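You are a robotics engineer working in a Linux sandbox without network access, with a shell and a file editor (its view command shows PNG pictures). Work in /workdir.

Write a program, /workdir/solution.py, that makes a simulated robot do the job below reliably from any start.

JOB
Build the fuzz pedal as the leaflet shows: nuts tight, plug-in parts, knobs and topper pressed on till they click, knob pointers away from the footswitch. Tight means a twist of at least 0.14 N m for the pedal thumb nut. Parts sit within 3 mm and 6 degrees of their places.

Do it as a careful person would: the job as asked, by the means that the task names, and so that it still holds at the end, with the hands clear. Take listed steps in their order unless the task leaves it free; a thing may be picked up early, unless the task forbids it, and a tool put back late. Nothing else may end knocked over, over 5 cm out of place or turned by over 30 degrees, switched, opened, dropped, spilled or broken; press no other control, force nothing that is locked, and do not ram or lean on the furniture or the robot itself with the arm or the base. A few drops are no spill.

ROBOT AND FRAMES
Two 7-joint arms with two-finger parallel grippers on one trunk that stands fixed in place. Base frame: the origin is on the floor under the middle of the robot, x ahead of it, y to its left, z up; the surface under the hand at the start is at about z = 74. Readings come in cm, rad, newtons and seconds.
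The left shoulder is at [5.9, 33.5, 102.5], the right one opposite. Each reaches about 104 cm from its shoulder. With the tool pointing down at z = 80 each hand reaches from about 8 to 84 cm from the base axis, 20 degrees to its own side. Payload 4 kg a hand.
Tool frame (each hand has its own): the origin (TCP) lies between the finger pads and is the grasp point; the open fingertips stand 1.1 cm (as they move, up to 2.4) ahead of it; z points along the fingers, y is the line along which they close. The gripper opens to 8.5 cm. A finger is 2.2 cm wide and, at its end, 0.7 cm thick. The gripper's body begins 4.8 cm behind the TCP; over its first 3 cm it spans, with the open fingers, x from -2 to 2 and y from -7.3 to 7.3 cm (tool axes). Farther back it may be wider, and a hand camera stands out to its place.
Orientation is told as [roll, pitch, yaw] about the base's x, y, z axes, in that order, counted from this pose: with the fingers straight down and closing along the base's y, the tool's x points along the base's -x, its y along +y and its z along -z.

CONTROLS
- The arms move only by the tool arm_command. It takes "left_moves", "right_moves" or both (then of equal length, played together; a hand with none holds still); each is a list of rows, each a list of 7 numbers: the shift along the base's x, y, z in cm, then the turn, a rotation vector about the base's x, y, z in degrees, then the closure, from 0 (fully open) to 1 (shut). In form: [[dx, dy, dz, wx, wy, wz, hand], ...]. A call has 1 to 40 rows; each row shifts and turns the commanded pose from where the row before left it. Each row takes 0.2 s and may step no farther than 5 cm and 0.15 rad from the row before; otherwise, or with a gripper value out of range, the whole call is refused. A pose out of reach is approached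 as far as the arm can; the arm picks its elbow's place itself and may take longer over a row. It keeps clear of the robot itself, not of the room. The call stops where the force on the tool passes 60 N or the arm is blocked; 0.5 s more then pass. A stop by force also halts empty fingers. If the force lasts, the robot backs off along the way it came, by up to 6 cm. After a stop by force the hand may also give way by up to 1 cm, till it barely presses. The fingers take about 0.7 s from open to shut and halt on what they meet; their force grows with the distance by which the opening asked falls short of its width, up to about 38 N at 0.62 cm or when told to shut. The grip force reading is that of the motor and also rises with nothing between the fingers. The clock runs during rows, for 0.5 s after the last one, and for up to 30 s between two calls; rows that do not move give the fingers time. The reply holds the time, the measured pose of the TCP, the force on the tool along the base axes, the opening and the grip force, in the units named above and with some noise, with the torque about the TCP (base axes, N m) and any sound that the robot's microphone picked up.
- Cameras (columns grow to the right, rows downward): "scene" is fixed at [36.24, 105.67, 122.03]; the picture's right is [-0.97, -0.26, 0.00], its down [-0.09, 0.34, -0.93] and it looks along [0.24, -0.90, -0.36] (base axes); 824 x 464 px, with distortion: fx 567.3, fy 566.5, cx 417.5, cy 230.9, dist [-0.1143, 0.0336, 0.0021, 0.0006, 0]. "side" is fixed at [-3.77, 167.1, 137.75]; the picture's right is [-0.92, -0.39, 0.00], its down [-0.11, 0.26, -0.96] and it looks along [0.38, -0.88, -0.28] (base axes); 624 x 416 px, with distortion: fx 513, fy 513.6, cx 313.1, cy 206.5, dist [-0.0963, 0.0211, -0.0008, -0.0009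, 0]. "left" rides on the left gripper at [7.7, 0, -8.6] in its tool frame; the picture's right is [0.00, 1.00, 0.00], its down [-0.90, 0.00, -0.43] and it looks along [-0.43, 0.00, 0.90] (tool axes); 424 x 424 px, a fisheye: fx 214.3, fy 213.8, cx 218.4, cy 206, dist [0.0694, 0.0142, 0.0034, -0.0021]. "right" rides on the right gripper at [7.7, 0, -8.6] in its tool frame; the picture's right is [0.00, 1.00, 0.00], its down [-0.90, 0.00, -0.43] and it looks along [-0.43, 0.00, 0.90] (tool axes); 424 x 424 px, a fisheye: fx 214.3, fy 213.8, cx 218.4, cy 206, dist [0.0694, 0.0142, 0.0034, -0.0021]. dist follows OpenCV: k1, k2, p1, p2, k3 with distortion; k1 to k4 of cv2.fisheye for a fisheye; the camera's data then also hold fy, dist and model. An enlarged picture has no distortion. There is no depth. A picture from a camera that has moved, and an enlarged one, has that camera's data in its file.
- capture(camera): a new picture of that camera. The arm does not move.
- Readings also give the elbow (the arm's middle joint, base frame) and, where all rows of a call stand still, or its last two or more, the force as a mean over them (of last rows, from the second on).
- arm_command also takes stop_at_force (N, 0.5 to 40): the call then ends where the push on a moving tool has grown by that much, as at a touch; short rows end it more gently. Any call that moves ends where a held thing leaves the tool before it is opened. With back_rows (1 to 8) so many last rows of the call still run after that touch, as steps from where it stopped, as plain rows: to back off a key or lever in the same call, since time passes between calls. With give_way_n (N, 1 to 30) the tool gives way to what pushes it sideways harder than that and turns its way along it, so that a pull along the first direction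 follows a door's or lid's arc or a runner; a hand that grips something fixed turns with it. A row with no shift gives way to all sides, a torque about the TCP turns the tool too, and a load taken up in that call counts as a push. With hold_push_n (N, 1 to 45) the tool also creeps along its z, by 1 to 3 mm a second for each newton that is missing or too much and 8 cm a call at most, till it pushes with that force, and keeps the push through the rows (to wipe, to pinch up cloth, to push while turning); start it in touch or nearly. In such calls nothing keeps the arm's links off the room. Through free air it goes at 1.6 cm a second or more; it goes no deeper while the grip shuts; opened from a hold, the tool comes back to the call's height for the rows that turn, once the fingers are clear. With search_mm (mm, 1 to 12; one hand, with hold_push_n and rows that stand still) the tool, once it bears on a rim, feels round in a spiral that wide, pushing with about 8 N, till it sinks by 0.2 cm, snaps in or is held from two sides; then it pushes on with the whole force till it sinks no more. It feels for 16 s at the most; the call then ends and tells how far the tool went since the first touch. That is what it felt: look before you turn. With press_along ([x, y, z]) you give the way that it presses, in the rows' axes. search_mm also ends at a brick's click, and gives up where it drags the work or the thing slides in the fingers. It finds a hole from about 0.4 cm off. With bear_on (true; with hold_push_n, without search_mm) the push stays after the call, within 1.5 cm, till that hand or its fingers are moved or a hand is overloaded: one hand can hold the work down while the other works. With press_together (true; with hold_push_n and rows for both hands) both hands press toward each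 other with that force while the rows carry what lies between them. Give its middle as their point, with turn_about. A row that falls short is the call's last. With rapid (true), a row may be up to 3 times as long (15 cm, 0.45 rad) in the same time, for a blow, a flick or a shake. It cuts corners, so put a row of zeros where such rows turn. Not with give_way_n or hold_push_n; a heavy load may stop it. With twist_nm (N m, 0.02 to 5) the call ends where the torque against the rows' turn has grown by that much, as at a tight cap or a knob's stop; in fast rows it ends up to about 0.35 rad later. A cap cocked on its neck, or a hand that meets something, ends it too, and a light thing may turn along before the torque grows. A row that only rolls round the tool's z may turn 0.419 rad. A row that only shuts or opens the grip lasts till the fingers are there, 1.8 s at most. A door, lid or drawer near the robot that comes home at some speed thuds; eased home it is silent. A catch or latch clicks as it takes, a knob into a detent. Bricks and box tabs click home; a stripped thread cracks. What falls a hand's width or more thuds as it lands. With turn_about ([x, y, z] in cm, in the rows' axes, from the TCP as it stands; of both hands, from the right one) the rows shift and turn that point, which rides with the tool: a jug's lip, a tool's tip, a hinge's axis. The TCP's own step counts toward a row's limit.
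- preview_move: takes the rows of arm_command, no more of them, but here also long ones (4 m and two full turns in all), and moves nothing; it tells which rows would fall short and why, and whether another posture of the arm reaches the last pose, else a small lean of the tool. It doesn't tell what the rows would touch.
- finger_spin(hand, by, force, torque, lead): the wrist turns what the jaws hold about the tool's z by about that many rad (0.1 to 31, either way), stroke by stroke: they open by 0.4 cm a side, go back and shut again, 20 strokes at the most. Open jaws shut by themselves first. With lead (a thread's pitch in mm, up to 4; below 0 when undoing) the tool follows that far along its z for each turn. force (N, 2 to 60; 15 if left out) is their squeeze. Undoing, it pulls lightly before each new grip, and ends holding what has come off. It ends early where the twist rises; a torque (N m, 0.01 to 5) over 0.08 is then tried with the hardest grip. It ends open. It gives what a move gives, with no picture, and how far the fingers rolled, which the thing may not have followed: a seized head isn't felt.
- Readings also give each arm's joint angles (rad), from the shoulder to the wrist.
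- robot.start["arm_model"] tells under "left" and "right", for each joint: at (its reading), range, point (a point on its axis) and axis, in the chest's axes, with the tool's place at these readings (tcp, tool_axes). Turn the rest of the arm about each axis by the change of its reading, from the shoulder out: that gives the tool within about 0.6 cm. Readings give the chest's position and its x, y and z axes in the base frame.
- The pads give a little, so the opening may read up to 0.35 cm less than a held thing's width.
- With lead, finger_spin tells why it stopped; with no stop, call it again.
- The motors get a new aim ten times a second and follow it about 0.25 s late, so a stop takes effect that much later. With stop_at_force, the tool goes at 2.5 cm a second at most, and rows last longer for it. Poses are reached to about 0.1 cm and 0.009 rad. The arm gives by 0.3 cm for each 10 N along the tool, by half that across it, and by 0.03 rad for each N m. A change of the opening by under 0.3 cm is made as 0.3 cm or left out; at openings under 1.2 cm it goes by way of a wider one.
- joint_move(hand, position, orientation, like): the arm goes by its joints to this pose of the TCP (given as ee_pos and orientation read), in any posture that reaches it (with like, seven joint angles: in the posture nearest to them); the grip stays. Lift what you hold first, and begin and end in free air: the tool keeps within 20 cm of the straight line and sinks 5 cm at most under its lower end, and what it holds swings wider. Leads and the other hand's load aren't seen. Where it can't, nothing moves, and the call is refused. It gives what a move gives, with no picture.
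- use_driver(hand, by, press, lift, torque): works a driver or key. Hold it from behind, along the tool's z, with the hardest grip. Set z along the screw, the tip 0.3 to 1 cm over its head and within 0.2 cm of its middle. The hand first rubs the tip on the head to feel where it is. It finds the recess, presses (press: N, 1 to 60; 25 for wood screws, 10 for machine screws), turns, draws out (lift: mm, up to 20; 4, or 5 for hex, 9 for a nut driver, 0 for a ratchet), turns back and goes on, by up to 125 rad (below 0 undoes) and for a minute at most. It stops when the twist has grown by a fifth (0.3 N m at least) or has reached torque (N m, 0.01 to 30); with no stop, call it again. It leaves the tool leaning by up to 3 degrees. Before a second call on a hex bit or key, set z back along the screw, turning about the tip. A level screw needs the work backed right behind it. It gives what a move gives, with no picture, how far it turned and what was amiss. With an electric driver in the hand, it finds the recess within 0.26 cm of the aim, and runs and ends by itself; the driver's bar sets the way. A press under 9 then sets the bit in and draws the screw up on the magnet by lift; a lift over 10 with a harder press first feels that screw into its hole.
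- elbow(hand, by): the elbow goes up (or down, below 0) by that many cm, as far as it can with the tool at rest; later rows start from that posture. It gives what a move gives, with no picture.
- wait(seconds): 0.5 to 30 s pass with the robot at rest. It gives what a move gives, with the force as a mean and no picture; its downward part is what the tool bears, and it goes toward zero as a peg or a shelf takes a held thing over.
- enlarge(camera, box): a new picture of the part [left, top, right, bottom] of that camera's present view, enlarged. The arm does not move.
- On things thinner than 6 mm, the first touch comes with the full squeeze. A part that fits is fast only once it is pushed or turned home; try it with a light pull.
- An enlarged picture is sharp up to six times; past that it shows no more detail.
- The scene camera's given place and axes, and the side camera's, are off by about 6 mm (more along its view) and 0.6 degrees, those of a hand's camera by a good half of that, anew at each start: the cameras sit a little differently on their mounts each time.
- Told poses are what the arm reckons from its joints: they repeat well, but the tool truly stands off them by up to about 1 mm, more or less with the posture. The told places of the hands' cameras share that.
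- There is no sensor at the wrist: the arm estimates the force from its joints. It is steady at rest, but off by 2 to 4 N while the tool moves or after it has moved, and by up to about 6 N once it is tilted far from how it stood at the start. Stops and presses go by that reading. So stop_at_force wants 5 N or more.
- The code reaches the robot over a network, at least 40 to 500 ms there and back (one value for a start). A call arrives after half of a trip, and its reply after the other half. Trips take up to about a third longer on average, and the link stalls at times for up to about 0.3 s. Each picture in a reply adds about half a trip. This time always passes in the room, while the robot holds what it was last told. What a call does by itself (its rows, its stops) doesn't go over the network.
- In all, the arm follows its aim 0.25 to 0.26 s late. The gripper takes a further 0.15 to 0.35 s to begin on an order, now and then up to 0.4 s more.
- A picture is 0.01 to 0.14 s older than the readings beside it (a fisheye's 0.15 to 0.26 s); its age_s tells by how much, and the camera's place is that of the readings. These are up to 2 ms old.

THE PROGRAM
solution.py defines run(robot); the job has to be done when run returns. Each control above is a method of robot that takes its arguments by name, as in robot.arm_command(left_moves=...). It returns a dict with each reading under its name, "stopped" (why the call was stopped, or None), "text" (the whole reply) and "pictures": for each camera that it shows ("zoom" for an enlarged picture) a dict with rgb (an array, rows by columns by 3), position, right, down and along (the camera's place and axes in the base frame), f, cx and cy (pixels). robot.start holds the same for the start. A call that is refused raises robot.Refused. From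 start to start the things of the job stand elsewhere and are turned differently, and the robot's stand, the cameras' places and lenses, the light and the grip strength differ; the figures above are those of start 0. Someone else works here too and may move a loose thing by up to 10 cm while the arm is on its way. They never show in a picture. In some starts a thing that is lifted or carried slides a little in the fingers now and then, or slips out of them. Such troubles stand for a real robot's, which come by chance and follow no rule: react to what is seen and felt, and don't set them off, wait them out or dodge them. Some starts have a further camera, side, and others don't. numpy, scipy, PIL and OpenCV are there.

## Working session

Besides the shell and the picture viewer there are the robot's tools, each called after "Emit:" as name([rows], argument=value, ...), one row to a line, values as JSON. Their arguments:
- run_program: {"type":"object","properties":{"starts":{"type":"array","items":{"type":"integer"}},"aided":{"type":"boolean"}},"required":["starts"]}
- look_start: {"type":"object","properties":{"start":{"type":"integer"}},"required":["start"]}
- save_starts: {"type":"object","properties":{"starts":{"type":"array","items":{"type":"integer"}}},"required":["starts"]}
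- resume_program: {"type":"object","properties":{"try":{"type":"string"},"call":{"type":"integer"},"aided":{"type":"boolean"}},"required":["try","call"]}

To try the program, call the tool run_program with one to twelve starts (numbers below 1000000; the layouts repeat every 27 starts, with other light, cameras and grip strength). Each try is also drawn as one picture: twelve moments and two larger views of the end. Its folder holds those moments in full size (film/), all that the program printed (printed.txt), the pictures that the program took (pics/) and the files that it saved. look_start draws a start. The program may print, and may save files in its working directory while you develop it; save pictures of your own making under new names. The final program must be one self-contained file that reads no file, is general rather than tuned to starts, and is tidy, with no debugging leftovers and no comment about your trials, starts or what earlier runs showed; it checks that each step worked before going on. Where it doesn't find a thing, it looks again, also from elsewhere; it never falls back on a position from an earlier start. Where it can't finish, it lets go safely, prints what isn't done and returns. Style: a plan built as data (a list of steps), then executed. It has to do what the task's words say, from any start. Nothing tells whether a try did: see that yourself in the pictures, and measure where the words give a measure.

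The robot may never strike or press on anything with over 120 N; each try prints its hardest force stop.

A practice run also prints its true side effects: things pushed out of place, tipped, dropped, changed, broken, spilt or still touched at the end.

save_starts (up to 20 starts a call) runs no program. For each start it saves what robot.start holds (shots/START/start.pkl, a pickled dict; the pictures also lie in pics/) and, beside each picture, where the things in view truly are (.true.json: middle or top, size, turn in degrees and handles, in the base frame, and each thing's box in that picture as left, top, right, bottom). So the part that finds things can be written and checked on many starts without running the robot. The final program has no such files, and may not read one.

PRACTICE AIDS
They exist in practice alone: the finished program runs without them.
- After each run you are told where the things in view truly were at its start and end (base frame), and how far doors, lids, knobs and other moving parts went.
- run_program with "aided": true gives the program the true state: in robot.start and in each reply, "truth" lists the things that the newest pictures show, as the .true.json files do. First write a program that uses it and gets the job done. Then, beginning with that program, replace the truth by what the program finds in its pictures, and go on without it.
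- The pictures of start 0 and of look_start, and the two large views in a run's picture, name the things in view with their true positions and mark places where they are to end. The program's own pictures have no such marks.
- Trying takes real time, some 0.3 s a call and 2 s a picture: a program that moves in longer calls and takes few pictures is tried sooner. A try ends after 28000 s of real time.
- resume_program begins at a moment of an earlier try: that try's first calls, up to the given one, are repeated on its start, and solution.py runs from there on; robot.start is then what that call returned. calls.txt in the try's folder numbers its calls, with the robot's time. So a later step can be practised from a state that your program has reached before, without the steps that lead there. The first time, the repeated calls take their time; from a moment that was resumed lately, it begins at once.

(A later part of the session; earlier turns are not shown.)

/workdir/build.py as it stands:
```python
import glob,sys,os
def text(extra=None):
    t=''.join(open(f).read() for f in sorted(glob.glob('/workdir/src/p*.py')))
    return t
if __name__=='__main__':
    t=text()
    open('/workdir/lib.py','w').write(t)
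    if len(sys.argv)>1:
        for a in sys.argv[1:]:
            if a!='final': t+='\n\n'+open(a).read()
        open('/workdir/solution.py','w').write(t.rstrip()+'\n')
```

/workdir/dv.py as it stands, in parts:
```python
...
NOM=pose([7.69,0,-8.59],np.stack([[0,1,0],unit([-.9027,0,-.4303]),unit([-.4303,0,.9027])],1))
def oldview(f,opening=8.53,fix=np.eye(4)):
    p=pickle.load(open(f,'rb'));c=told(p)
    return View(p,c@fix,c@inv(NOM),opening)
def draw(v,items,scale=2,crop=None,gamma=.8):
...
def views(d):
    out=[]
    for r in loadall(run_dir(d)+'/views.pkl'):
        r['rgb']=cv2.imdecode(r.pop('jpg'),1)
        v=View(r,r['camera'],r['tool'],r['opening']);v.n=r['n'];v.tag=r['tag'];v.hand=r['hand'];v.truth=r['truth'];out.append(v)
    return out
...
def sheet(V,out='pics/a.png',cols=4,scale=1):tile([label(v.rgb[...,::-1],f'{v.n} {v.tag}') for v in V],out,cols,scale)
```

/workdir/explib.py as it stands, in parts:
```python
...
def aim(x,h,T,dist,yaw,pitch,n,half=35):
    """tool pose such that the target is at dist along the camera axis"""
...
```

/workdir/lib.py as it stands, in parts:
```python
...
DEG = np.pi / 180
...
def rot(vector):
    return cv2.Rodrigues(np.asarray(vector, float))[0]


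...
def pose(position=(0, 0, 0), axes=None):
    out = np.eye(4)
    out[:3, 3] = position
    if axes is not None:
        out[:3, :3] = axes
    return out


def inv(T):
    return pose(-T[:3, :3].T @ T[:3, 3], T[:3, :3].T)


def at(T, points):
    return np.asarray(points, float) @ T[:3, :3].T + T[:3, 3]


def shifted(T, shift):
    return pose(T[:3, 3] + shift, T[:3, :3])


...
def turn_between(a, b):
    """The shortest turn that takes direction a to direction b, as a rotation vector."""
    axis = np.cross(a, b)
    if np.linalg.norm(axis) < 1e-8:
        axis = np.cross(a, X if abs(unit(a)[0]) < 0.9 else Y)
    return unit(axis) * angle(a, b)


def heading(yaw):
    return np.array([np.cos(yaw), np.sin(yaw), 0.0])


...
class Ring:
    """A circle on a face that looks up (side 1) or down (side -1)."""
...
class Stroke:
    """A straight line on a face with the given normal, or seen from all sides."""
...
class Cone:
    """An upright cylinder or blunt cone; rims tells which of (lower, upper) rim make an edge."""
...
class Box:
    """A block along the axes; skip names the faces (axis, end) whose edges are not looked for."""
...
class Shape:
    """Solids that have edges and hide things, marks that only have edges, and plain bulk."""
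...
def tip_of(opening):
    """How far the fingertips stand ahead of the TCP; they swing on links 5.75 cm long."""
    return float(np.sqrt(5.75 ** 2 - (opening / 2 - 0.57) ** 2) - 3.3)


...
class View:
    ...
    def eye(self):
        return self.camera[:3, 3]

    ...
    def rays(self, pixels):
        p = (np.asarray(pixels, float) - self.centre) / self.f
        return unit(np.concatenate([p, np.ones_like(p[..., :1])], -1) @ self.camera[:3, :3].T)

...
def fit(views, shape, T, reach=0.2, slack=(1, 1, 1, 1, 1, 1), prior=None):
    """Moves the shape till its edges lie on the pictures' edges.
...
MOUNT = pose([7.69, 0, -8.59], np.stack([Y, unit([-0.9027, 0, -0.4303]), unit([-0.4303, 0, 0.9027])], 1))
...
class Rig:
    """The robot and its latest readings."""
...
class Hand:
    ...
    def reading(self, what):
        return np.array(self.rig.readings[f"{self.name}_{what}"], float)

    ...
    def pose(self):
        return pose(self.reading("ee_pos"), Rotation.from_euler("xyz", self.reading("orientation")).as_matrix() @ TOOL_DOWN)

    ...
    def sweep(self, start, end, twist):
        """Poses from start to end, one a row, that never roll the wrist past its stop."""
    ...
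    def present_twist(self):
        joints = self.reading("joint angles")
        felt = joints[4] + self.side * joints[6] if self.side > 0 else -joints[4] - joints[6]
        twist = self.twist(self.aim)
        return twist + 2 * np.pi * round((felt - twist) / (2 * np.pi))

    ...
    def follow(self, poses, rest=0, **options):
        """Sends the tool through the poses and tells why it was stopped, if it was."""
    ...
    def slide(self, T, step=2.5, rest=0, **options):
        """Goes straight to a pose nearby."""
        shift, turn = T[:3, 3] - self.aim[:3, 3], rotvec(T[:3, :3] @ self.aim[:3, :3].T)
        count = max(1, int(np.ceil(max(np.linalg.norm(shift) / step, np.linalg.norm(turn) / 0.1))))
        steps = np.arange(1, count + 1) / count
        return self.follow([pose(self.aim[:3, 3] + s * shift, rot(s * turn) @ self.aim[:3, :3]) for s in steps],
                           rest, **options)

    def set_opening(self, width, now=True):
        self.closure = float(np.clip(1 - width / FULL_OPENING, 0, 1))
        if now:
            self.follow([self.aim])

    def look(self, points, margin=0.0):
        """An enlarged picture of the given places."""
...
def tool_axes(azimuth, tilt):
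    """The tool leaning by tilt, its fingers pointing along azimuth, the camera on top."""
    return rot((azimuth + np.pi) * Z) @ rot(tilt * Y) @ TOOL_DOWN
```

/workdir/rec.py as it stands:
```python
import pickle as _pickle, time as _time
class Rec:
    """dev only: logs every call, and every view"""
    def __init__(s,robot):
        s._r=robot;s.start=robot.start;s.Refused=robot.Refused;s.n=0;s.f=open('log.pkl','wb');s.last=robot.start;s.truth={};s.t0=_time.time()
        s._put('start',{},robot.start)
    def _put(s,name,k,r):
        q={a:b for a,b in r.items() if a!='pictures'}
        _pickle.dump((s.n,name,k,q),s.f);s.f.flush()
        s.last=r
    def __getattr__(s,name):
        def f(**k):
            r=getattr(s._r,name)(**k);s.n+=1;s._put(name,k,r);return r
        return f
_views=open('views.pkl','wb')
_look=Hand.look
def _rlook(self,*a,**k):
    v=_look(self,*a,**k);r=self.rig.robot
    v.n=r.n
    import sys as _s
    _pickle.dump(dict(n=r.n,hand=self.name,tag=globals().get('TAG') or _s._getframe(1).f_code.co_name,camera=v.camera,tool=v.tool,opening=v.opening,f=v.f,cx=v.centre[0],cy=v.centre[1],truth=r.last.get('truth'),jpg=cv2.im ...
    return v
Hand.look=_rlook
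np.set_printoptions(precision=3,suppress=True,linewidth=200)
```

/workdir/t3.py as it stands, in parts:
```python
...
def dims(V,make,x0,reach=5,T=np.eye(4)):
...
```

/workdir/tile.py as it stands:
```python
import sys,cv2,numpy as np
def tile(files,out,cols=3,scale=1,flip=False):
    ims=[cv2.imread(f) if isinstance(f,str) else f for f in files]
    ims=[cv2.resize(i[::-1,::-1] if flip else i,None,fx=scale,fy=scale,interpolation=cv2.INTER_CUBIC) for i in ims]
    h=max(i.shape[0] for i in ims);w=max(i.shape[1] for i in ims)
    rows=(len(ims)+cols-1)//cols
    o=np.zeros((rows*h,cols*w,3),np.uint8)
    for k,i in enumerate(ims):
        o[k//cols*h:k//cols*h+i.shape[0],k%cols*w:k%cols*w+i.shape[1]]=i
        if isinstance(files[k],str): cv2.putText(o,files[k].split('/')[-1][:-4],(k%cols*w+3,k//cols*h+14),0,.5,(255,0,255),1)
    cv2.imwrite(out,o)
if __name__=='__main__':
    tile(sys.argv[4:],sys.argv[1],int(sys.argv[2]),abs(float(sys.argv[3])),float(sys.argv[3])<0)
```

```bash
cd /workdir; R=runs/006_start0; python3 tile.py pics/a.png 4 1 $R/bata.png $R/batb.png $R/moda.png $R/modb.png $R/nuta.png $R/nutb.png $R/reda.png $R/redb.png $R/teala.png $R/tealb.png $R/topa.png $R/topb.png;  python3 tile.py pics/b.png 4 1 $R/sp1a.png $R/sp1b.png $R/sp2a.png $R/sp2b.png $R/tr1a.png $R/tr1b.png $R/tr2a.png $R/tr2b.png $R/baseA.png $R/boardA.png $R/faceA.png $R/frameA.png
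```

```text
(no output)
```

View /workdir/pics/a.png

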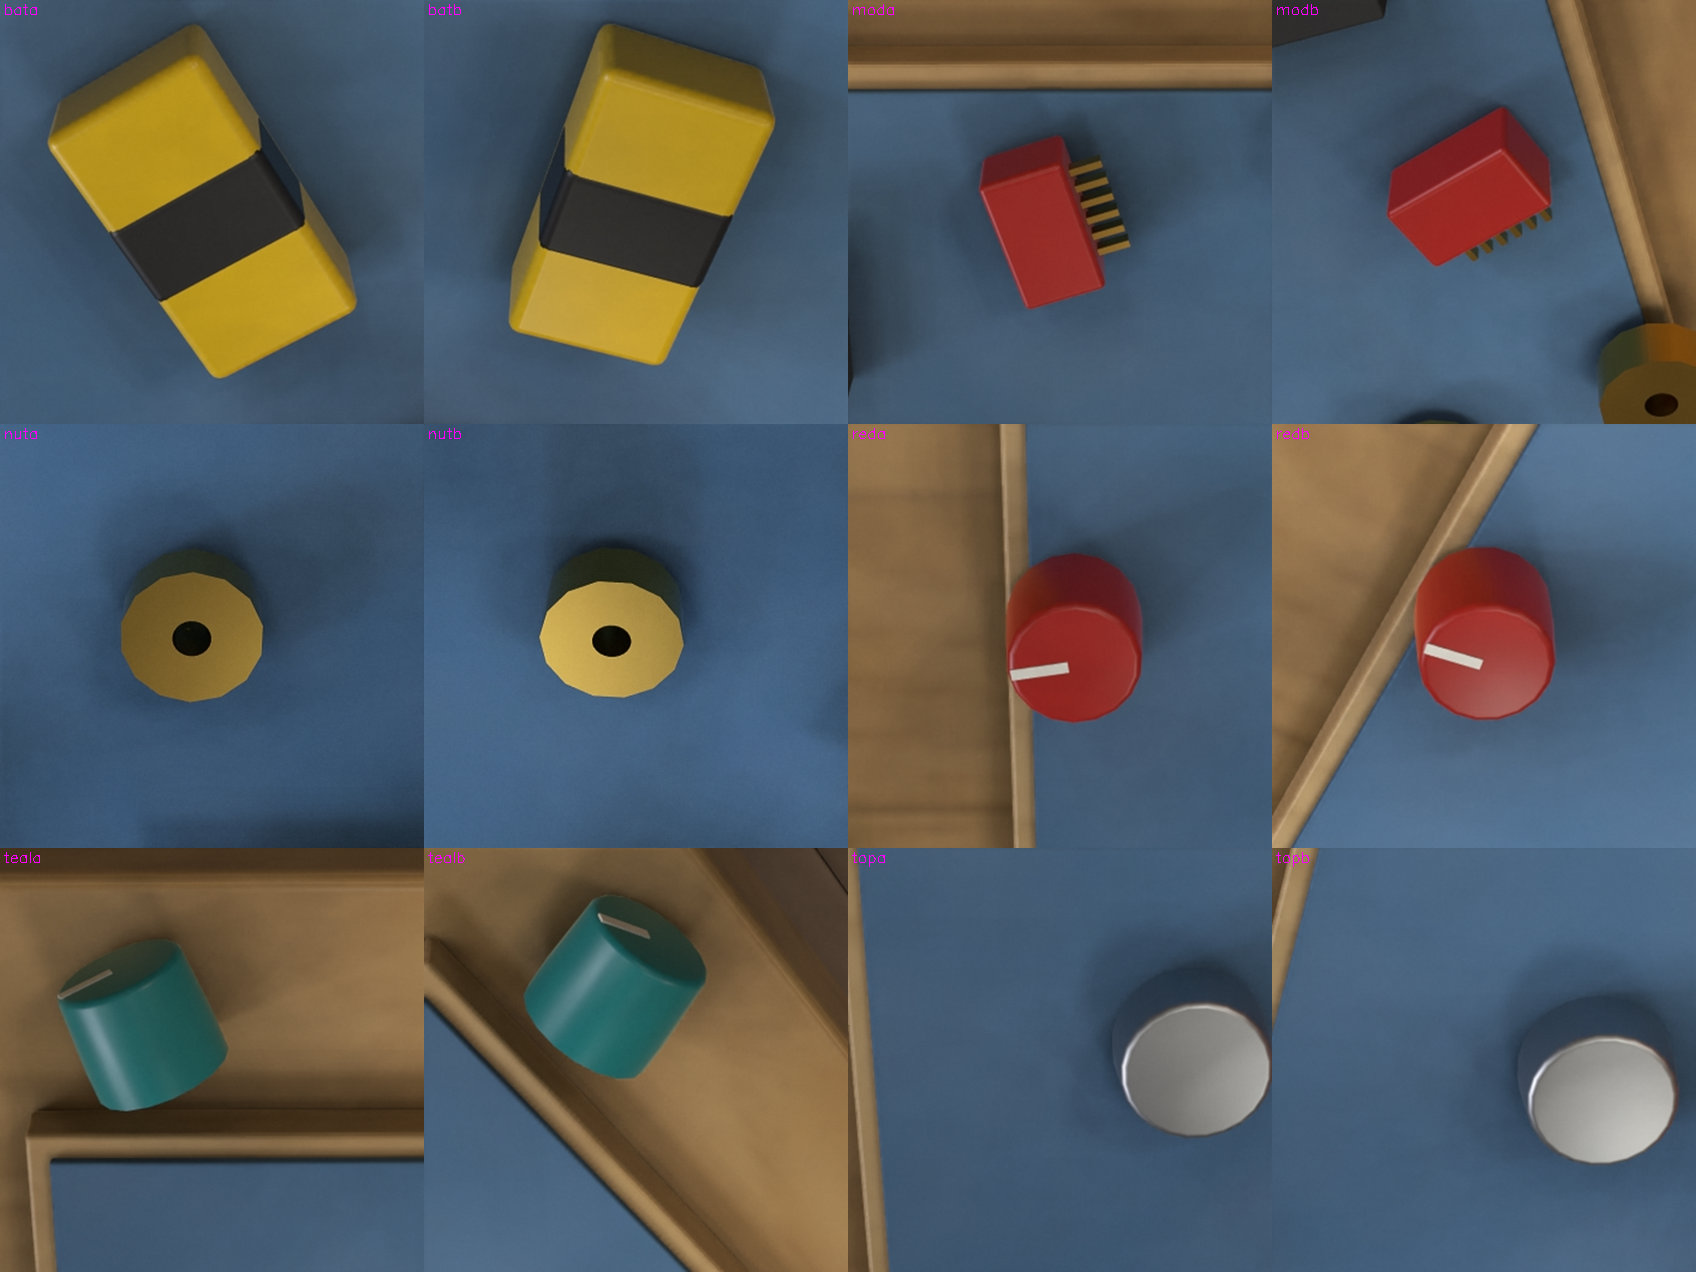

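View /workdir/pics/b.png

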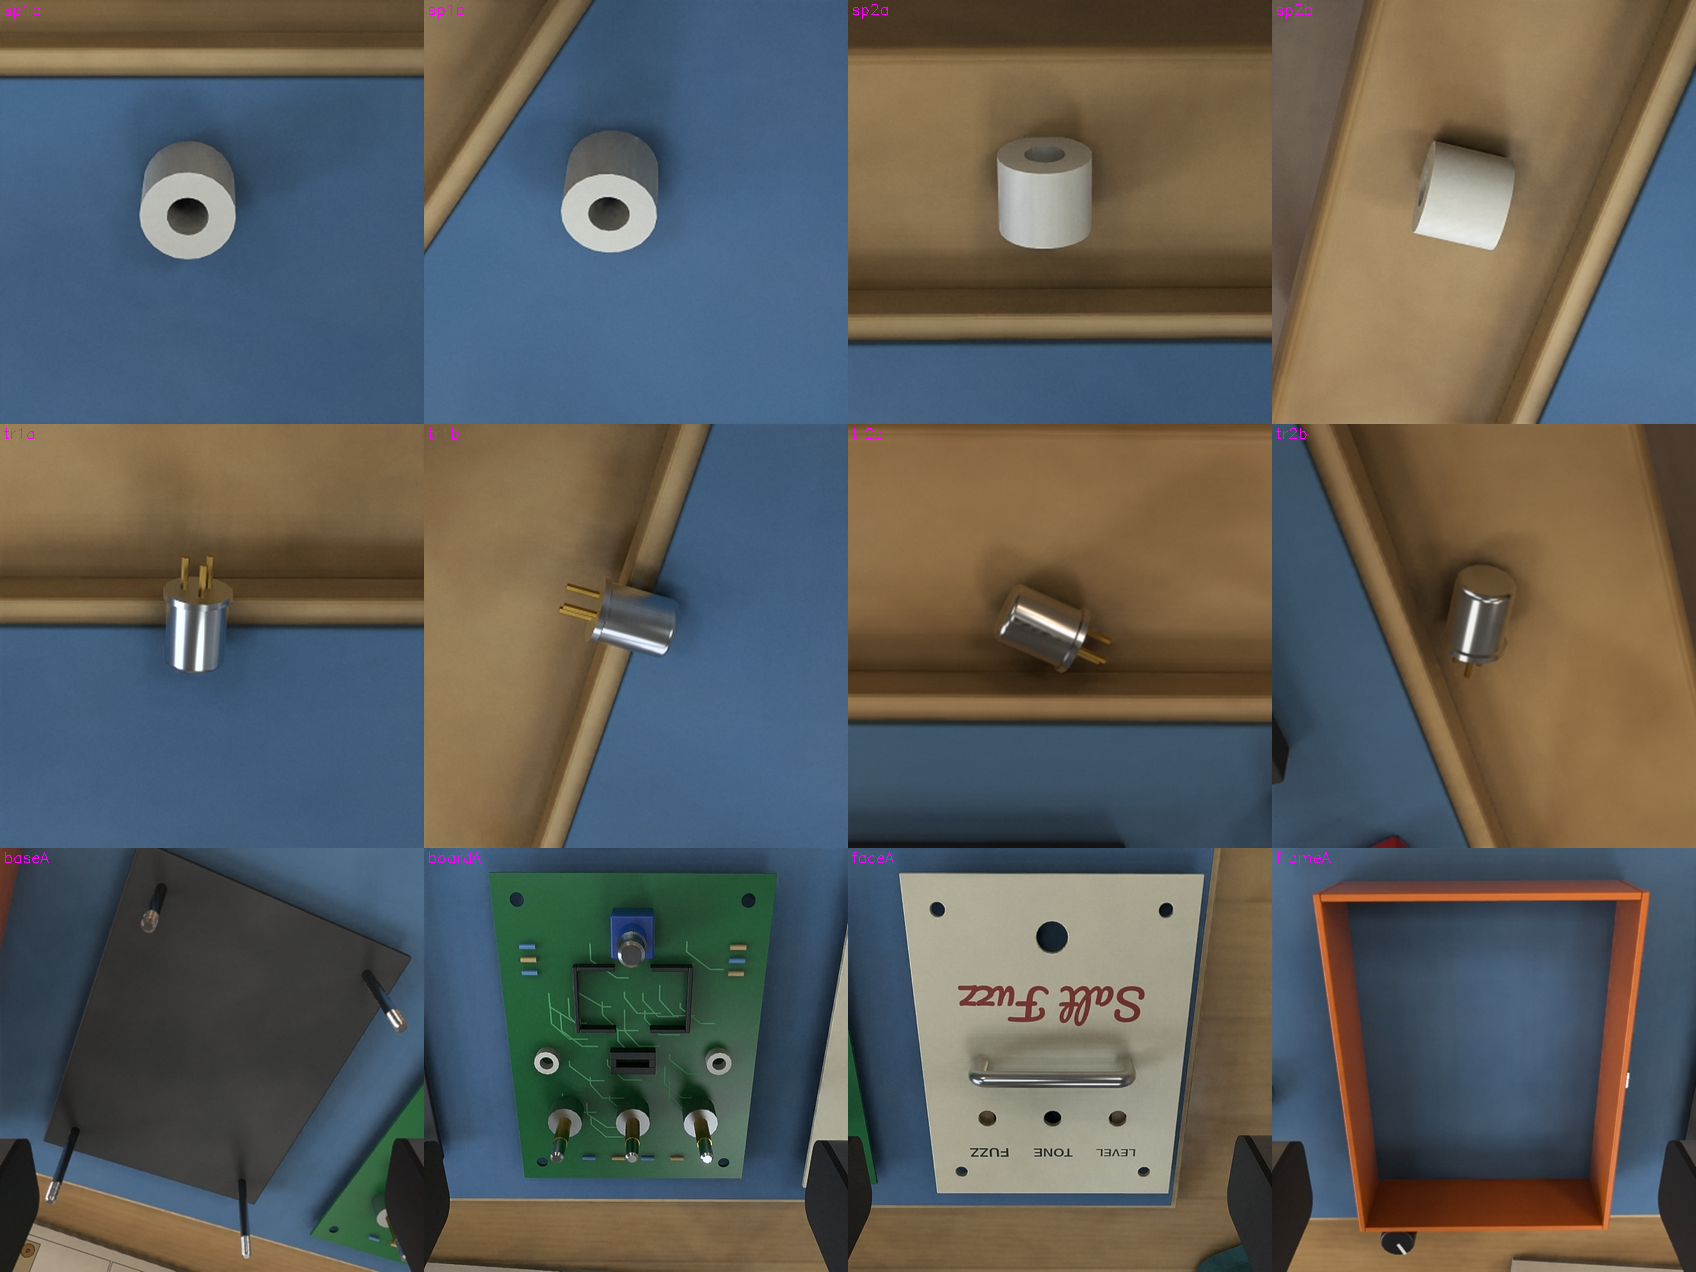

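```bash
cd /workdir; cat e3.py | head -50; cat > t7.py <<'E'
from dv import *
from t3 import dims
FIX=pose([-0.127,0.288,-0.328],rot(np.array([-0.045,-0.407,0.031])*DEG))
def two(n):
    V=[oldview(f'runs/006_start0/{n}{k}.pkl') for k in 'ab']
    return V
def tri(V,uvs):
    A=0;b=0
    for v,uv in zip(V,uvs):
        d=v.rays(np.array(uv,float));P=np.eye(3)-np.outer(d,d);A=A+P;b=b+P@v.eye
    return np.linalg.solve(A,b)
for n,uv in dict(nut=[(191,214),(187,217)],red=[(226,240),(214,239)],top=[(348,222),(330,252)],sp1=[(187,215),(185,213)],bat=[(210,226),(210,228)]).items():
    V=two(n);print(n,tri(V,uv),[v.eye for v in V],V[0].f)
E
python3 t7.py
```

```text
def run(robot):
    x=X(robot)
    L=[('sp1',[55.1,27.9,75.7]),('sp2',[51,14.1,74.6]),('nut',[61.2,8.9,75.7]),('tr1',[52.9,7,75.6])]
    for n,T in L:
        aim(x,'left',T,19,0,0,n+'a')
        aim(x,'left',T,19,-1.3,-.2,n+'b')
    for n,T in [('b_fs',[69,14.5,77]),('b_bat',[73,14.5,76]),('b_mod',[76,14.5,76]),('b_tr',[76,18.5,76]),('b_pot',[78.5,14.5,78])]:
        aim(x,'left',T,21,0,-.1,n+'a')
    aim(x,'left',[74,14.5,76],26,0,0,'boardA',80)
    aim(x,'left',[74,14.5,76],26,-1.3,-.4,'boardB',80)
    aim(x,'left',[74,30.5,76],26,0,0,'faceA',80)
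    aim(x,'left',[74,30.5,76],26,-1.3,-.4,'faceB',80)
    x.go('left',[50,35,100],R0)
    L=[('mod',[55.2,-6.5,75.7]),('tr2',[52.1,-11.1,74.5]),('bar1',[57,-12,75.7]),('bar2',[57,-21,75.7]),('bat',[59.7,-29,75.9]),('teal',[51.5,-35,75]),('red',[68.5,-37,76]),('top',[75.5,-34.5,76])]
    for n,T in L:
        aim(x,'right',T,19,0,0,n+'a')
        aim(x,'right',T,19,1.3,-.2,n+'b')
    aim(x,'right',[72.5,-2.5,76],26,0.4,-.1,'baseA',80)
    aim(x,'right',[72.5,-2.5,76],26,1.3,-.4,'baseB',80)
    aim(x,'right',[73.5,-20,76],26,0,0,'frameA',80)
    aim(x,'right',[73.5,-20,76],26,1.3,-.4,'frameB',80)
nut [61.036  8.792 75.872] [array([53.02,  8.95, 92.87]), array([56.54, 18.77, 91.19])] 1275.6
red [ 68.871 -36.791  76.109] [array([ 60.41, -36.82,  93.28]), array([ 60.76, -41.99,  92.55])] 1275.6
top [ 75.992 -32.371  75.311] [array([ 67.3 , -34.57,  93.15]), array([ 67.27, -37.62,  92.64])] 1275.6
sp1 [54.97  27.689 75.667] [array([47.04, 27.94, 92.86]), array([49.92, 37.28, 91.32])] 1275.6
bat [ 59.711 -29.035  76.362] [array([ 51.54, -29.06,  93.1 ]), array([ 53.6 , -37.43,  91.7 ])] 1277.7
```

```bash
cd /workdir; cat > t7.py <<'E'
from dv import *
from t3 import dims
FIX=pose([-0.127,0.288,-0.328],rot(np.array([-0.045,-0.407,0.031])*DEG))
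def two(n,left):
    return [oldview(f'runs/006_start0/{n}{k}.pkl',fix=inv(NOM)@FIX@NOM if left else np.eye(4)) for k in 'ab']
def tri(V,uvs):
    A=0;b=0
    for v,uv in zip(V,uvs):
        d=v.rays(np.array(uv,float));P=np.eye(3)-np.outer(d,d);A=A+P;b=b+P@v.eye
    return np.linalg.solve(A,b)
ims=[]
def go(n,left,uv,make,x,R=np.eye(3),off=(0,0,0),slack=(1,1,1,.3,.3,.3)):
    V=two(n,left);T=pose(tri(V,uv)+off,R)
    for k in range(6):
        T=fit(V,make(*x),T,.2 if k<2 else .08,slack).pose
        x,s=dims(V,make,x,5 if k<3 else 3,T)
    print(n,x,s,T[:3,3],T[:3,2],T[:3,0]);ims.extend(draw(v,[(make(*x),T)],scale=2,crop=424) for v in V)
go('nut',1,[(191,214),(187,217)],lambda R,r,h:Shape([Cone(R,-h,0)],[Ring(r,0)]),[1.03,.28,1.2])
go('sp1',1,[(187,215),(185,213)],lambda R,r,h:Shape([Cone(R,-h,0)],[Ring(r,0)]),[.7,.3,1.2])
go('red',0,[(226,240),(214,239)],lambda R,r,h:Shape([Cone(R,-h,0,top=r)]),[1.05,.95,1.8])
go('top',0,[(348,222),(330,252)],lambda R,r,h:Shape([Cone(R,-h,0,top=r)]),[1.2,1.1,1.3])
go('teal',0,[(140,180),(192,140)],lambda R,r,h:Shape([Cone(R,-h/2,h/2,top=r)]),[1.05,.95,1.8],rot(turn_between(Z,[-.9,-.4,0])))
tr=lambda R,F,h,f:Shape([Cone(R,f,h),Cone(F,0,f)])
go('tr1',1,[(197,170),(178,186)],tr,[.45,.5,1.2,.12],rot(turn_between(Z,[1,0,0])))
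go('mod',0,[(195,215),(197,180)],lambda a,b,c:Shape([Box((-a,a),(-b,b),(-c,c))]),[.6,1.1,.65],np.stack([-Z,np.cross(heading(-72*DEG),-Z),heading(-72*DEG)],1))
go('bat',0,[(210,226),(210,228)],lambda a,b,c,d:Shape([Box((-a,a),(-b,b),(-c,0))],[Stroke((-a,s*d,0),(a,s*d,0),Z) for s in(-1,1)]),[1.3,2.4,1.7,.6],rot(-59*DEG*Z))
tile(ims,'pics/a.png',4)
E
python3 t7.py
```

```text
nut [1.032 0.279 1.189] 0.47 [61.199  9.058 76.565] [0.01  0.008 1.   ] [ 1.   -0.   -0.01]
sp1 [0.698 0.299 1.2  ] 0.61 [55.04  27.964 76.265] [ 0.001 -0.005  1.   ] [ 1.     0.    -0.001]
red [1.067 0.954 1.725] 0.52 [ 68.888 -36.805  76.115] [ 0.016 -0.009  1.   ] [ 1.     0.    -0.016]
top [1.275 1.097 1.185] 0.51 [ 75.902 -32.439  75.566] [-0.036 -0.047  0.998] [ 0.999 -0.     0.036]
teal [1.068 0.981 1.757] 0.62 [ 50.955 -36.093  74.797] [-0.937 -0.349 -0.012] [ 0.132 -0.385  0.914]
tr1 [0.446 0.493 1.185 0.111] 0.5 [52.656  7.137 75.429] [ 0.984 -0.026  0.174] [ 0.174 -0.002 -0.985]
mod [0.6   1.11  0.642] 0.49 [55.401 -6.789 75.445] [ 0.309 -0.951  0.029] [ 0.012 -0.027 -1.   ]
bat [1.304 2.379 1.436 0.653] 0.44 [ 59.74  -29.073  76.365] [ 0.044 -0.064  0.997] [ 0.511 -0.856 -0.077]
```

View /workdir/pics/a.png

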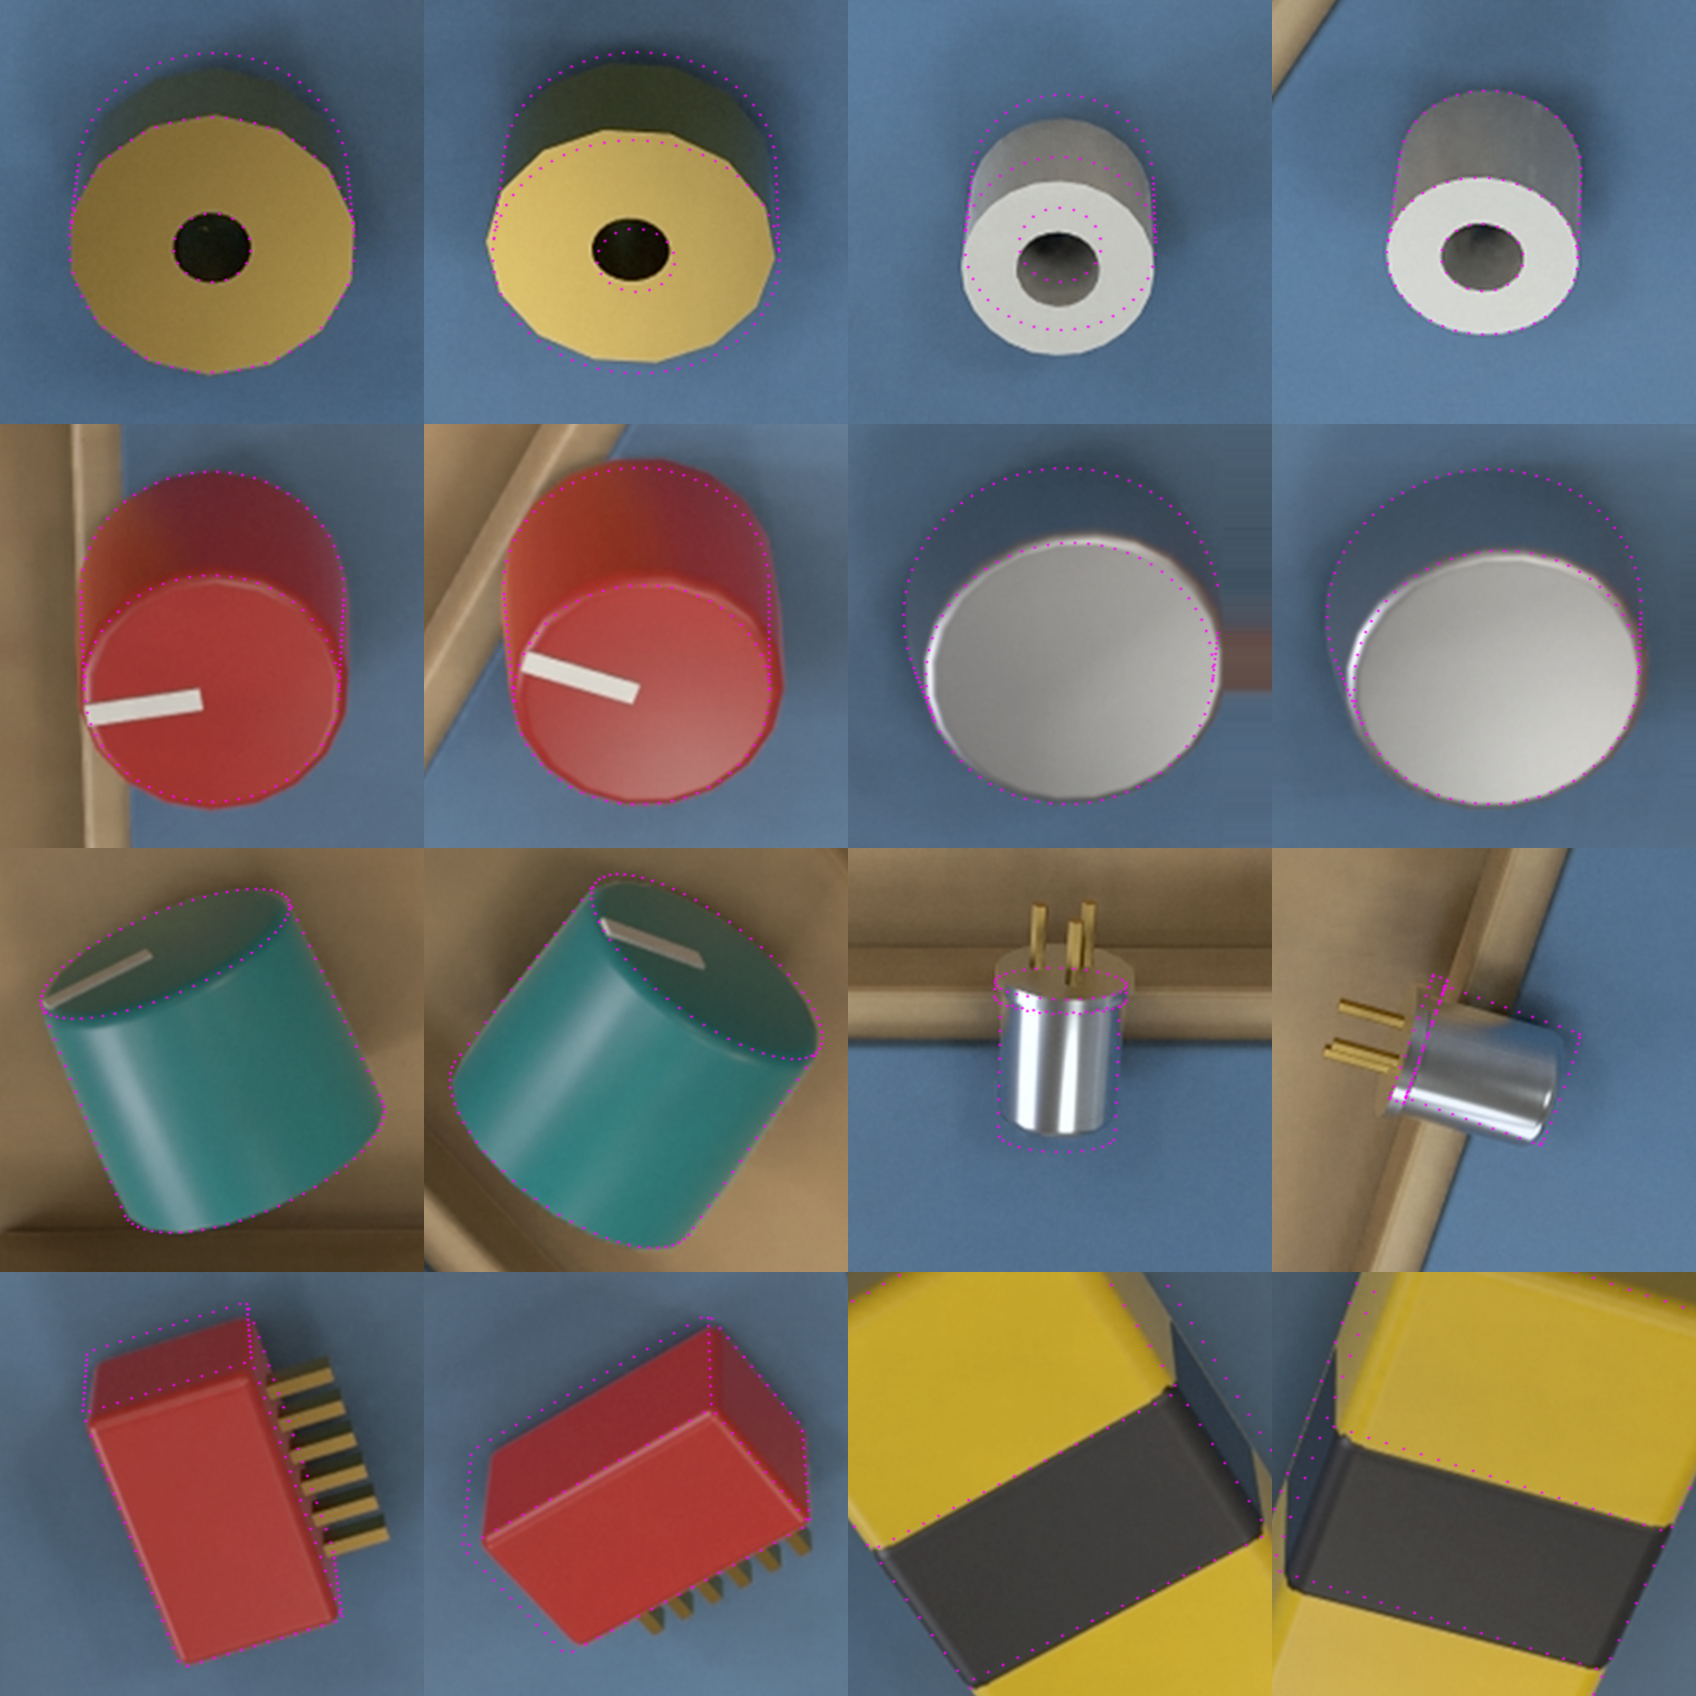

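```bash
cd /workdir; cat > mx.py <<'E'
TAG=''
def G(c,az,tilt,off=(0,0,0)):
    R=tool_axes(az*DEG,tilt*DEG);return pose(np.array(c,float)-R@np.array(off,float),R)
def go(h,T,rest=0):
    r=h.follow(h.sweep(h.aim,T,h.present_twist()),rest)
    if r:print('STOP',r)
def up(h,z):
    h.slide(shifted(h.aim,(z-h.aim[2,3])*Z),4)
def hop(h,T,z=90,rest=0):
    up(h,max(z,h.aim[2,3]));go(h,shifted(T,(max(z,T[2,3])-T[2,3])*Z));h.slide(T,4,rest)
def say(h,w,ref=None):
    r=h.rig.readings;p=h.pose
    snd=[l for l in r['text'].split('\n') if not l.startswith(('t:','left_','right_','chest'))]
    print(h.rig.robot.n,w,'t%.1f'%r['t'],'pos',p[:3,3]-(0 if ref is None else ref[:3,3]),'F',h.reading('force'),'M',h.reading('torque'),'w',h.opening,h.reading('gripper_force'),'|',' '.join(snd)[:400])
def snap(h,pts,m,tag):
    global TAG
    TAG=tag;return h.look(pts,m)
def tru(rig,*names):
    for t in rig.readings.get('truth') or []:
        if any(n in t['name'] for n in names):print('   T',t['name'],t['centre'],t['yaw'],t['tilt'])
FIXL=pose([-0.127,0.288,-0.328],rot(np.array([-0.045,-0.407,0.031])*DEG))
E
cat > m1.py <<'E'
def run(robot):
    rig=Rig(Rec(robot));L,R=rig.hands;L.mount=FIXL@MOUNT
    L.set_opening(1.5,False)
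    for tilt in(0,25,45,-45):
        low=tip_of(1.5)*np.cos(tilt*DEG)+1.1*abs(np.sin(tilt*DEG))
        T=G([58,19,75.1+low],0,tilt)
        hop(L,shifted(T,.8*Z),84,2);say(L,f'above {tilt}',T)
        L.slide(shifted(T,-.8*Z),.1,stop_at_force=5);say(L,'touch',T)
        L.follow([L.aim]*2);say(L,'still',T)
        L.slide(shifted(L.aim,.5*Z),rest=3);say(L,'up .5',T)
    off=(-.3,0,2.2)
    T=G([55.06,27.95,75.7],0,25,off)
    L.set_opening(3,False)
    hop(L,shifted(T,3*Z),84,3);snap(L,[55.1,27.9,75.7],1.5,'above')
    L.slide(T,rest=2);say(L,'down',T);snap(L,[55.1,27.9,75.7],1.5,'down')
    L.set_opening(0);say(L,'shut',T);snap(L,[55.1,27.9,75.7],1.5,'shut')
    L.slide(shifted(T,3*Z),rest=3);say(L,'lifted',T);snap(L,at(L.pose,off),1.5,'lifted');tru(rig,'spacer')
    P=G([79.5,2.5,81.4+.6],0,25,off)
    hop(L,shifted(P,[-1.5,0,1]),90,3);snap(L,[at(L.pose,off),[79.5,2.5,81.4]],1,'beside')
    for dy in(.4,.25,.15,0):
        L.slide(shifted(P,[0,dy,.5]),rest=3);say(L,f'over {dy}',P);snap(L,at(L.pose,off),1.5,f'over {dy}')
        L.slide(shifted(P,[0,dy,-1]),.1,stop_at_force=6);say(L,'touch',P);snap(L,at(L.pose,off),1.5,'touch');tru(rig,'base')
        L.slide(shifted(L.aim,(P[2,3]+.5-L.aim[2,3])*Z))
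    L.slide(shifted(P,[0,0,-1]),.3,stop_at_force=8);say(L,'on',P)
    L.slide(shifted(P,[0,0,-5]),.5,stop_at_force=8);say(L,'down',P)
    L.set_opening(2.6);up(L,88);snap(L,[79.5,2.5,78],4,'after');tru(rig,'spacer','base')
    print(rig.readings['text'])
E
python3 build.py rec.py mx.py m1.py
```

```text
(no output)
```

Emit:
run_program(starts=[0], aided=true)

```text
start 0: the program ran to its end; ended at 84 s after 63 calls; force stops 0; side effects: none; picture: runs/009_start0/film.png
truly, at the start (base frame, cm): pedal base middle [72.5, -2.5, 78.3], turned -90.0 degrees; board spacer middle [66.3, 46.9, 74.6], turned -177.0 degrees; board spacer middle [53.7, 34.3, 75.7], turned -49.0 degrees; board spacer middle [55.1, 27.9, 75.7], turned 88.0 degrees; board spacer middle [51.0, 14.1, 74.6], turned -90.0 degrees; fuzz circuit board middle [74.0, 14.5, 78.3], turned -90.0 degrees; block battery middle [59.7, -29.0, 75.9], turned -149.0 degrees; pedal wall frame middle [73.5, -20.0, 77.1], turned -90.0 degrees; pedal face plate middle [74.0, 30.5, 77.3], turned -90.0 degrees; germanium transistor middle [52.9, 7.0, 75.6], turned 87.0 degrees; germanium transistor middle [52.1, -11.1, 74.5], turned 64.0 degrees; clipping module middle [55.2, -6.5, 75.7], turned 18.0 degrees; pedal thumb nut middle [61.2, 8.9, 75.7], turned 140.0 degrees; pedal thumb nut middle [60.0, -15.0, 75.7], turned -41.0 degrees; pedal thumb nut middle [57.8, -0.7, 75.7], turned 170.0 degrees; pedal thumb nut middle [53.4, -1.9, 75.7], turned 151.0 degrees
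truly, at the end (base frame, cm): pedal base middle [72.5, -2.5, 78.3], turned -90.0 degrees; board spacer middle [66.3, 46.9, 74.6], turned -177.0 degrees; board spacer middle [53.7, 34.3, 75.7], turned -49.0 degrees; board spacer middle [79.5, 2.6, 80.9], turned 88.0 degrees; board spacer middle [51.0, 14.1, 74.6], turned -90.0 degrees; fuzz circuit board middle [74.0, 14.5, 78.3], turned -90.0 degrees; block battery middle [59.7, -29.0, 75.9], turned -149.0 degrees; pedal wall frame middle [73.5, -20.0, 77.1], turned -90.0 degrees; pedal face plate middle [74.0, 30.5, 77.3], turned -90.0 degrees; germanium transistor middle [52.9, 7.0, 75.6], turned 87.0 degrees; germanium transistor middle [52.1, -11.1, 74.5], turned 64.0 degrees; clipping module middle [55.2, -6.5, 75.7], turned 18.0 degrees; pedal thumb nut middle [61.2, 8.9, 75.7], turned 140.0 degrees; pedal thumb nut middle [60.0, -15.0, 75.7], turned -41.0 degrees; pedal thumb nut middle [57.8, -0.7, 75.7], turned 170.0 degrees; pedal thumb nut middle [53.4, -1.9, 75.7], turned 151.0 degrees
t61.8 pos [ 0.068  0.41  -0.011] F [-0.1  0.7  3.2] M [-0.13  0.04  0.01] w 1.4 37.9 | left joints allow a turn about the tool's z of: [3.84, -2.793] stopped in row 12 (left hand): the force on the tool changed by as much as was asked; the commanded pose now lies on the row's line, as far along as the tool got
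   T pedal base [72.5, -2.5, 78.3] -90.0 0
44 over 0.25 t64.0 pos [-0.032  0.29   0.479] F [0.4 0.1 1.9] M [-0.04 -0.05 -0.09] w 1.4 37.7 | left joints allow a turn about the tool's z of: [3.84, -2.793]
46 touch t67.1 pos [ 0.038  0.24  -0.011] F [0.3 0.5 2.8] M [-0.21 -0.03 -0.07] w 1.4 38.0 | left joints allow a turn about the tool's z of: [3.84, -2.793] stopped in row 12 (left hand): the force on the tool changed by as much as was asked; the commanded pose now lies on the row's line, as far along as the tool got
   T pedal base [72.5, -2.5, 78.3] -90.0 0
49 over 0.15 t69.3 pos [-0.052  0.15   0.529] F [0.2 1.2 1.4] M [-0.24 -0.13 -0.11] w 1.4 37.9 | left joints allow a turn about the tool's z of: [3.84, -2.793]
51 touch t72.2 pos [-0.002  0.13  -0.011] F [-0.3  1.9  3.2] M [-0.31 -0.01 -0.07] w 1.4 37.6 | left joints allow a turn about the tool's z of: [3.84, -2.793] stopped in row 11 (left hand): the force on the tool changed by as much as was asked; the commanded pose now lies on the row's line, as far along as the tool got
   T pedal base [72.5, -2.5, 78.3] -90.0 0
54 over 0 t74.4 pos [-0.012  0.03   0.489] F [0.  1.4 1.8] M [-0.25 -0.02 -0.17] w 1.4 38.0 | left joints allow a turn about the tool's z of: [3.84, -2.793]
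56 touch t78.1 pos [-0.022  0.01  -1.021] F [1.2 1.4 2.4] M [-0.33  0.21  0.06] w 1.4 37.6 | left joints allow a turn about the tool's z of: [4.014, -2.793]
   T pedal base [72.5, -2.5, 78.3] -90.0 0
59 on t80.7 pos [-0.002  0.02  -1.021] F [0.2 0.8 2.5] M [-0.24  0.19 -0.03] w 1.4 37.7 | left joints allow a turn about the tool's z of: [4.014, -2.793]
60 down t82.0 pos [-0.032  0.02  -1.131] F [-0.3  0.3  3. ] M [-0.11  0.2   0.07] w 1.4 37.7 | left joints allow a turn about the tool's z of: [4.014, -2.793] stopped in row 4 (left hand): the force on the tool changed by as much as was asked; the commanded pose now lies on the row's line, as far along as the tool got
   T pedal base [72.5, -2.5, 78.3] -90.0 0
   T board spacer [66.3, 46.9, 74.6] -177.0 0
   T board spacer [53.7, 34.3, 75.7] -49.0 0
   T board spacer [79.5, 2.6, 80.9] 88.0 1
   T board spacer [51.0, 14.1, 74.6] -90.0 90
5.14 times; it has an f, cx and cy of its own
```

```bash
cd /workdir; sed -e 's/left joints allow a turn about the tool.s z of://' -e 's/the force on the tool changed by as much as was asked; the commanded.*//' runs/009_start0/printed.txt | head -24; python3 -c "
from dv import *
sheet(views(9),cols=5,scale=.7)"
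```

```text
3 above 0 t8.3 pos [-0.12   0.06   0.763] F [-0.8  0.3  1.6] M [-0.04 -0.18 -0.13] w 1.51 0.1 |  [4.014, -3.491]
4 touch t11.3 pos [-0.08   0.06  -0.007] F [-0.6  1.   2.5] M [ 0.02 -0.02 -0.12] w 1.48 0.1 |  [4.014, -3.491] stopped in row 13 (left hand): 
5 still t12.3 pos [-0.06   0.04  -0.007] F [-0.3  0.7  2. ] M [ 0.03 -0.03 -0.12] w 1.51 0.0 |  [4.014, -3.491]
6 up .5 t13.7 pos [-0.1    0.05   0.443] F [-0.6  0.6  1.9] M [-0.16 -0.11 -0.17] w 1.51 0.1 |  [4.014, -3.491]
9 above 25 t17.3 pos [-0.02   0.03   0.737] F [-0.4  1.2  3. ] M [-0.24  0.   -0.2 ] w 1.51 0.1 |  [4.712, -4.014]
10 touch t20.4 pos [ 0.    -0.03  -0.023] F [0.  1.3 1.7] M [-0.22  0.   -0.12] w 1.51 0.0 |  [4.887, -4.014] stopped in row 13 (left hand): 
11 still t21.4 pos [ 0.    -0.02  -0.023] F [-0.2  1.3  1.6] M [-0.21 -0.03 -0.12] w 1.51 0.1 |  [4.887, -4.014]
12 up .5 t22.7 pos [-0.03  -0.02   0.457] F [0.8 1.6 2.4] M [-0.34  0.07 -0.13] w 1.51 0.1 |  [4.712, -4.014]
15 above 45 t26.2 pos [-0.01   0.09   0.752] F [2.5 1.  3.9] M [-0.13  0.55 -0.02] w 1.51 0.1 |  [5.585, -4.712]
16 touch t29.1 pos [ 0.01   0.05  -0.038] F [1.4 0.5 4.9] M [0.02 0.43 0.05] w 1.51 0.1 |  [5.585, -4.887] stopped in row 11 (left hand): 
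17 still t30.1 pos [ 0.01   0.04  -0.038] F [1.4 0.5 4.3] M [0.   0.42 0.04] w 1.51 0.1 |  [5.585, -4.887]
18 up .5 t31.4 pos [0.01  0.05  0.452] F [1.7 0.5 3.7] M [-0.15  0.36 -0.06] w 1.51 0.1 |  [5.585, -4.887]
21 above -45 t37.5 pos [-0.22   0.09   0.732] F [-1.7 -1.3  0.7] M [ 0.14 -0.33 -0.24] w 1.51 0.0 |  [3.491, -2.793]
22 touch t40.1 pos [-0.23   0.09   0.182] F [-1.3 -1.8  1.2] M [ 0.3  -0.24 -0.29] w 1.48 0.1 |  [3.491, -2.793] stopped in row 10 (left hand): 
23 still t41.0 pos [-0.23   0.08   0.192] F [-1.3 -1.9  0.8] M [ 0.31 -0.24 -0.3 ] w 1.48 0.1 |  [3.491, -2.793]
24 up .5 t42.4 pos [-0.2    0.05   0.672] F [-1.4 -1.8 -0.3] M [ 0.35 -0.19 -0.36] w 1.51 0.1 |  [3.491, -2.793]
29 down t49.0 pos [ 0.048  0.02  -0.001] F [-0.1  0.5  3. ] M [-0.09 -0.04 -0.11] w 2.99 0.1 |  [4.712, -4.363]
31 shut t50.4 pos [ 0.038  0.02  -0.011] F [-0.1  0.5  3. ] M [-0.08 -0.04 -0.1 ] w 1.4 37.6 |  [4.712, -4.363]
33 lifted t52.1 pos [-0.012  0.03   3.029] F [0.4 0.4 3.5] M [-0.22  0.   -0.07] w 1.4 37.6 |  [4.712, -4.363]
   T board spacer [66.3, 46.9, 74.6] -177.0 0
   T board spacer [53.7, 34.3, 75.7] -49.0 0
   T board spacer [55.1, 28.0, 78.7] 88.0 0
   T board spacer [51.0, 14.1, 74.6] -90.0 90
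39 over 0.4 t58.7 pos [0.088 0.45  0.459] F [0.5 0.9 2.3] M [-0.27  0.17 -0.1 ] w 1.4 37.8 |  [3.84, -2.793]
```

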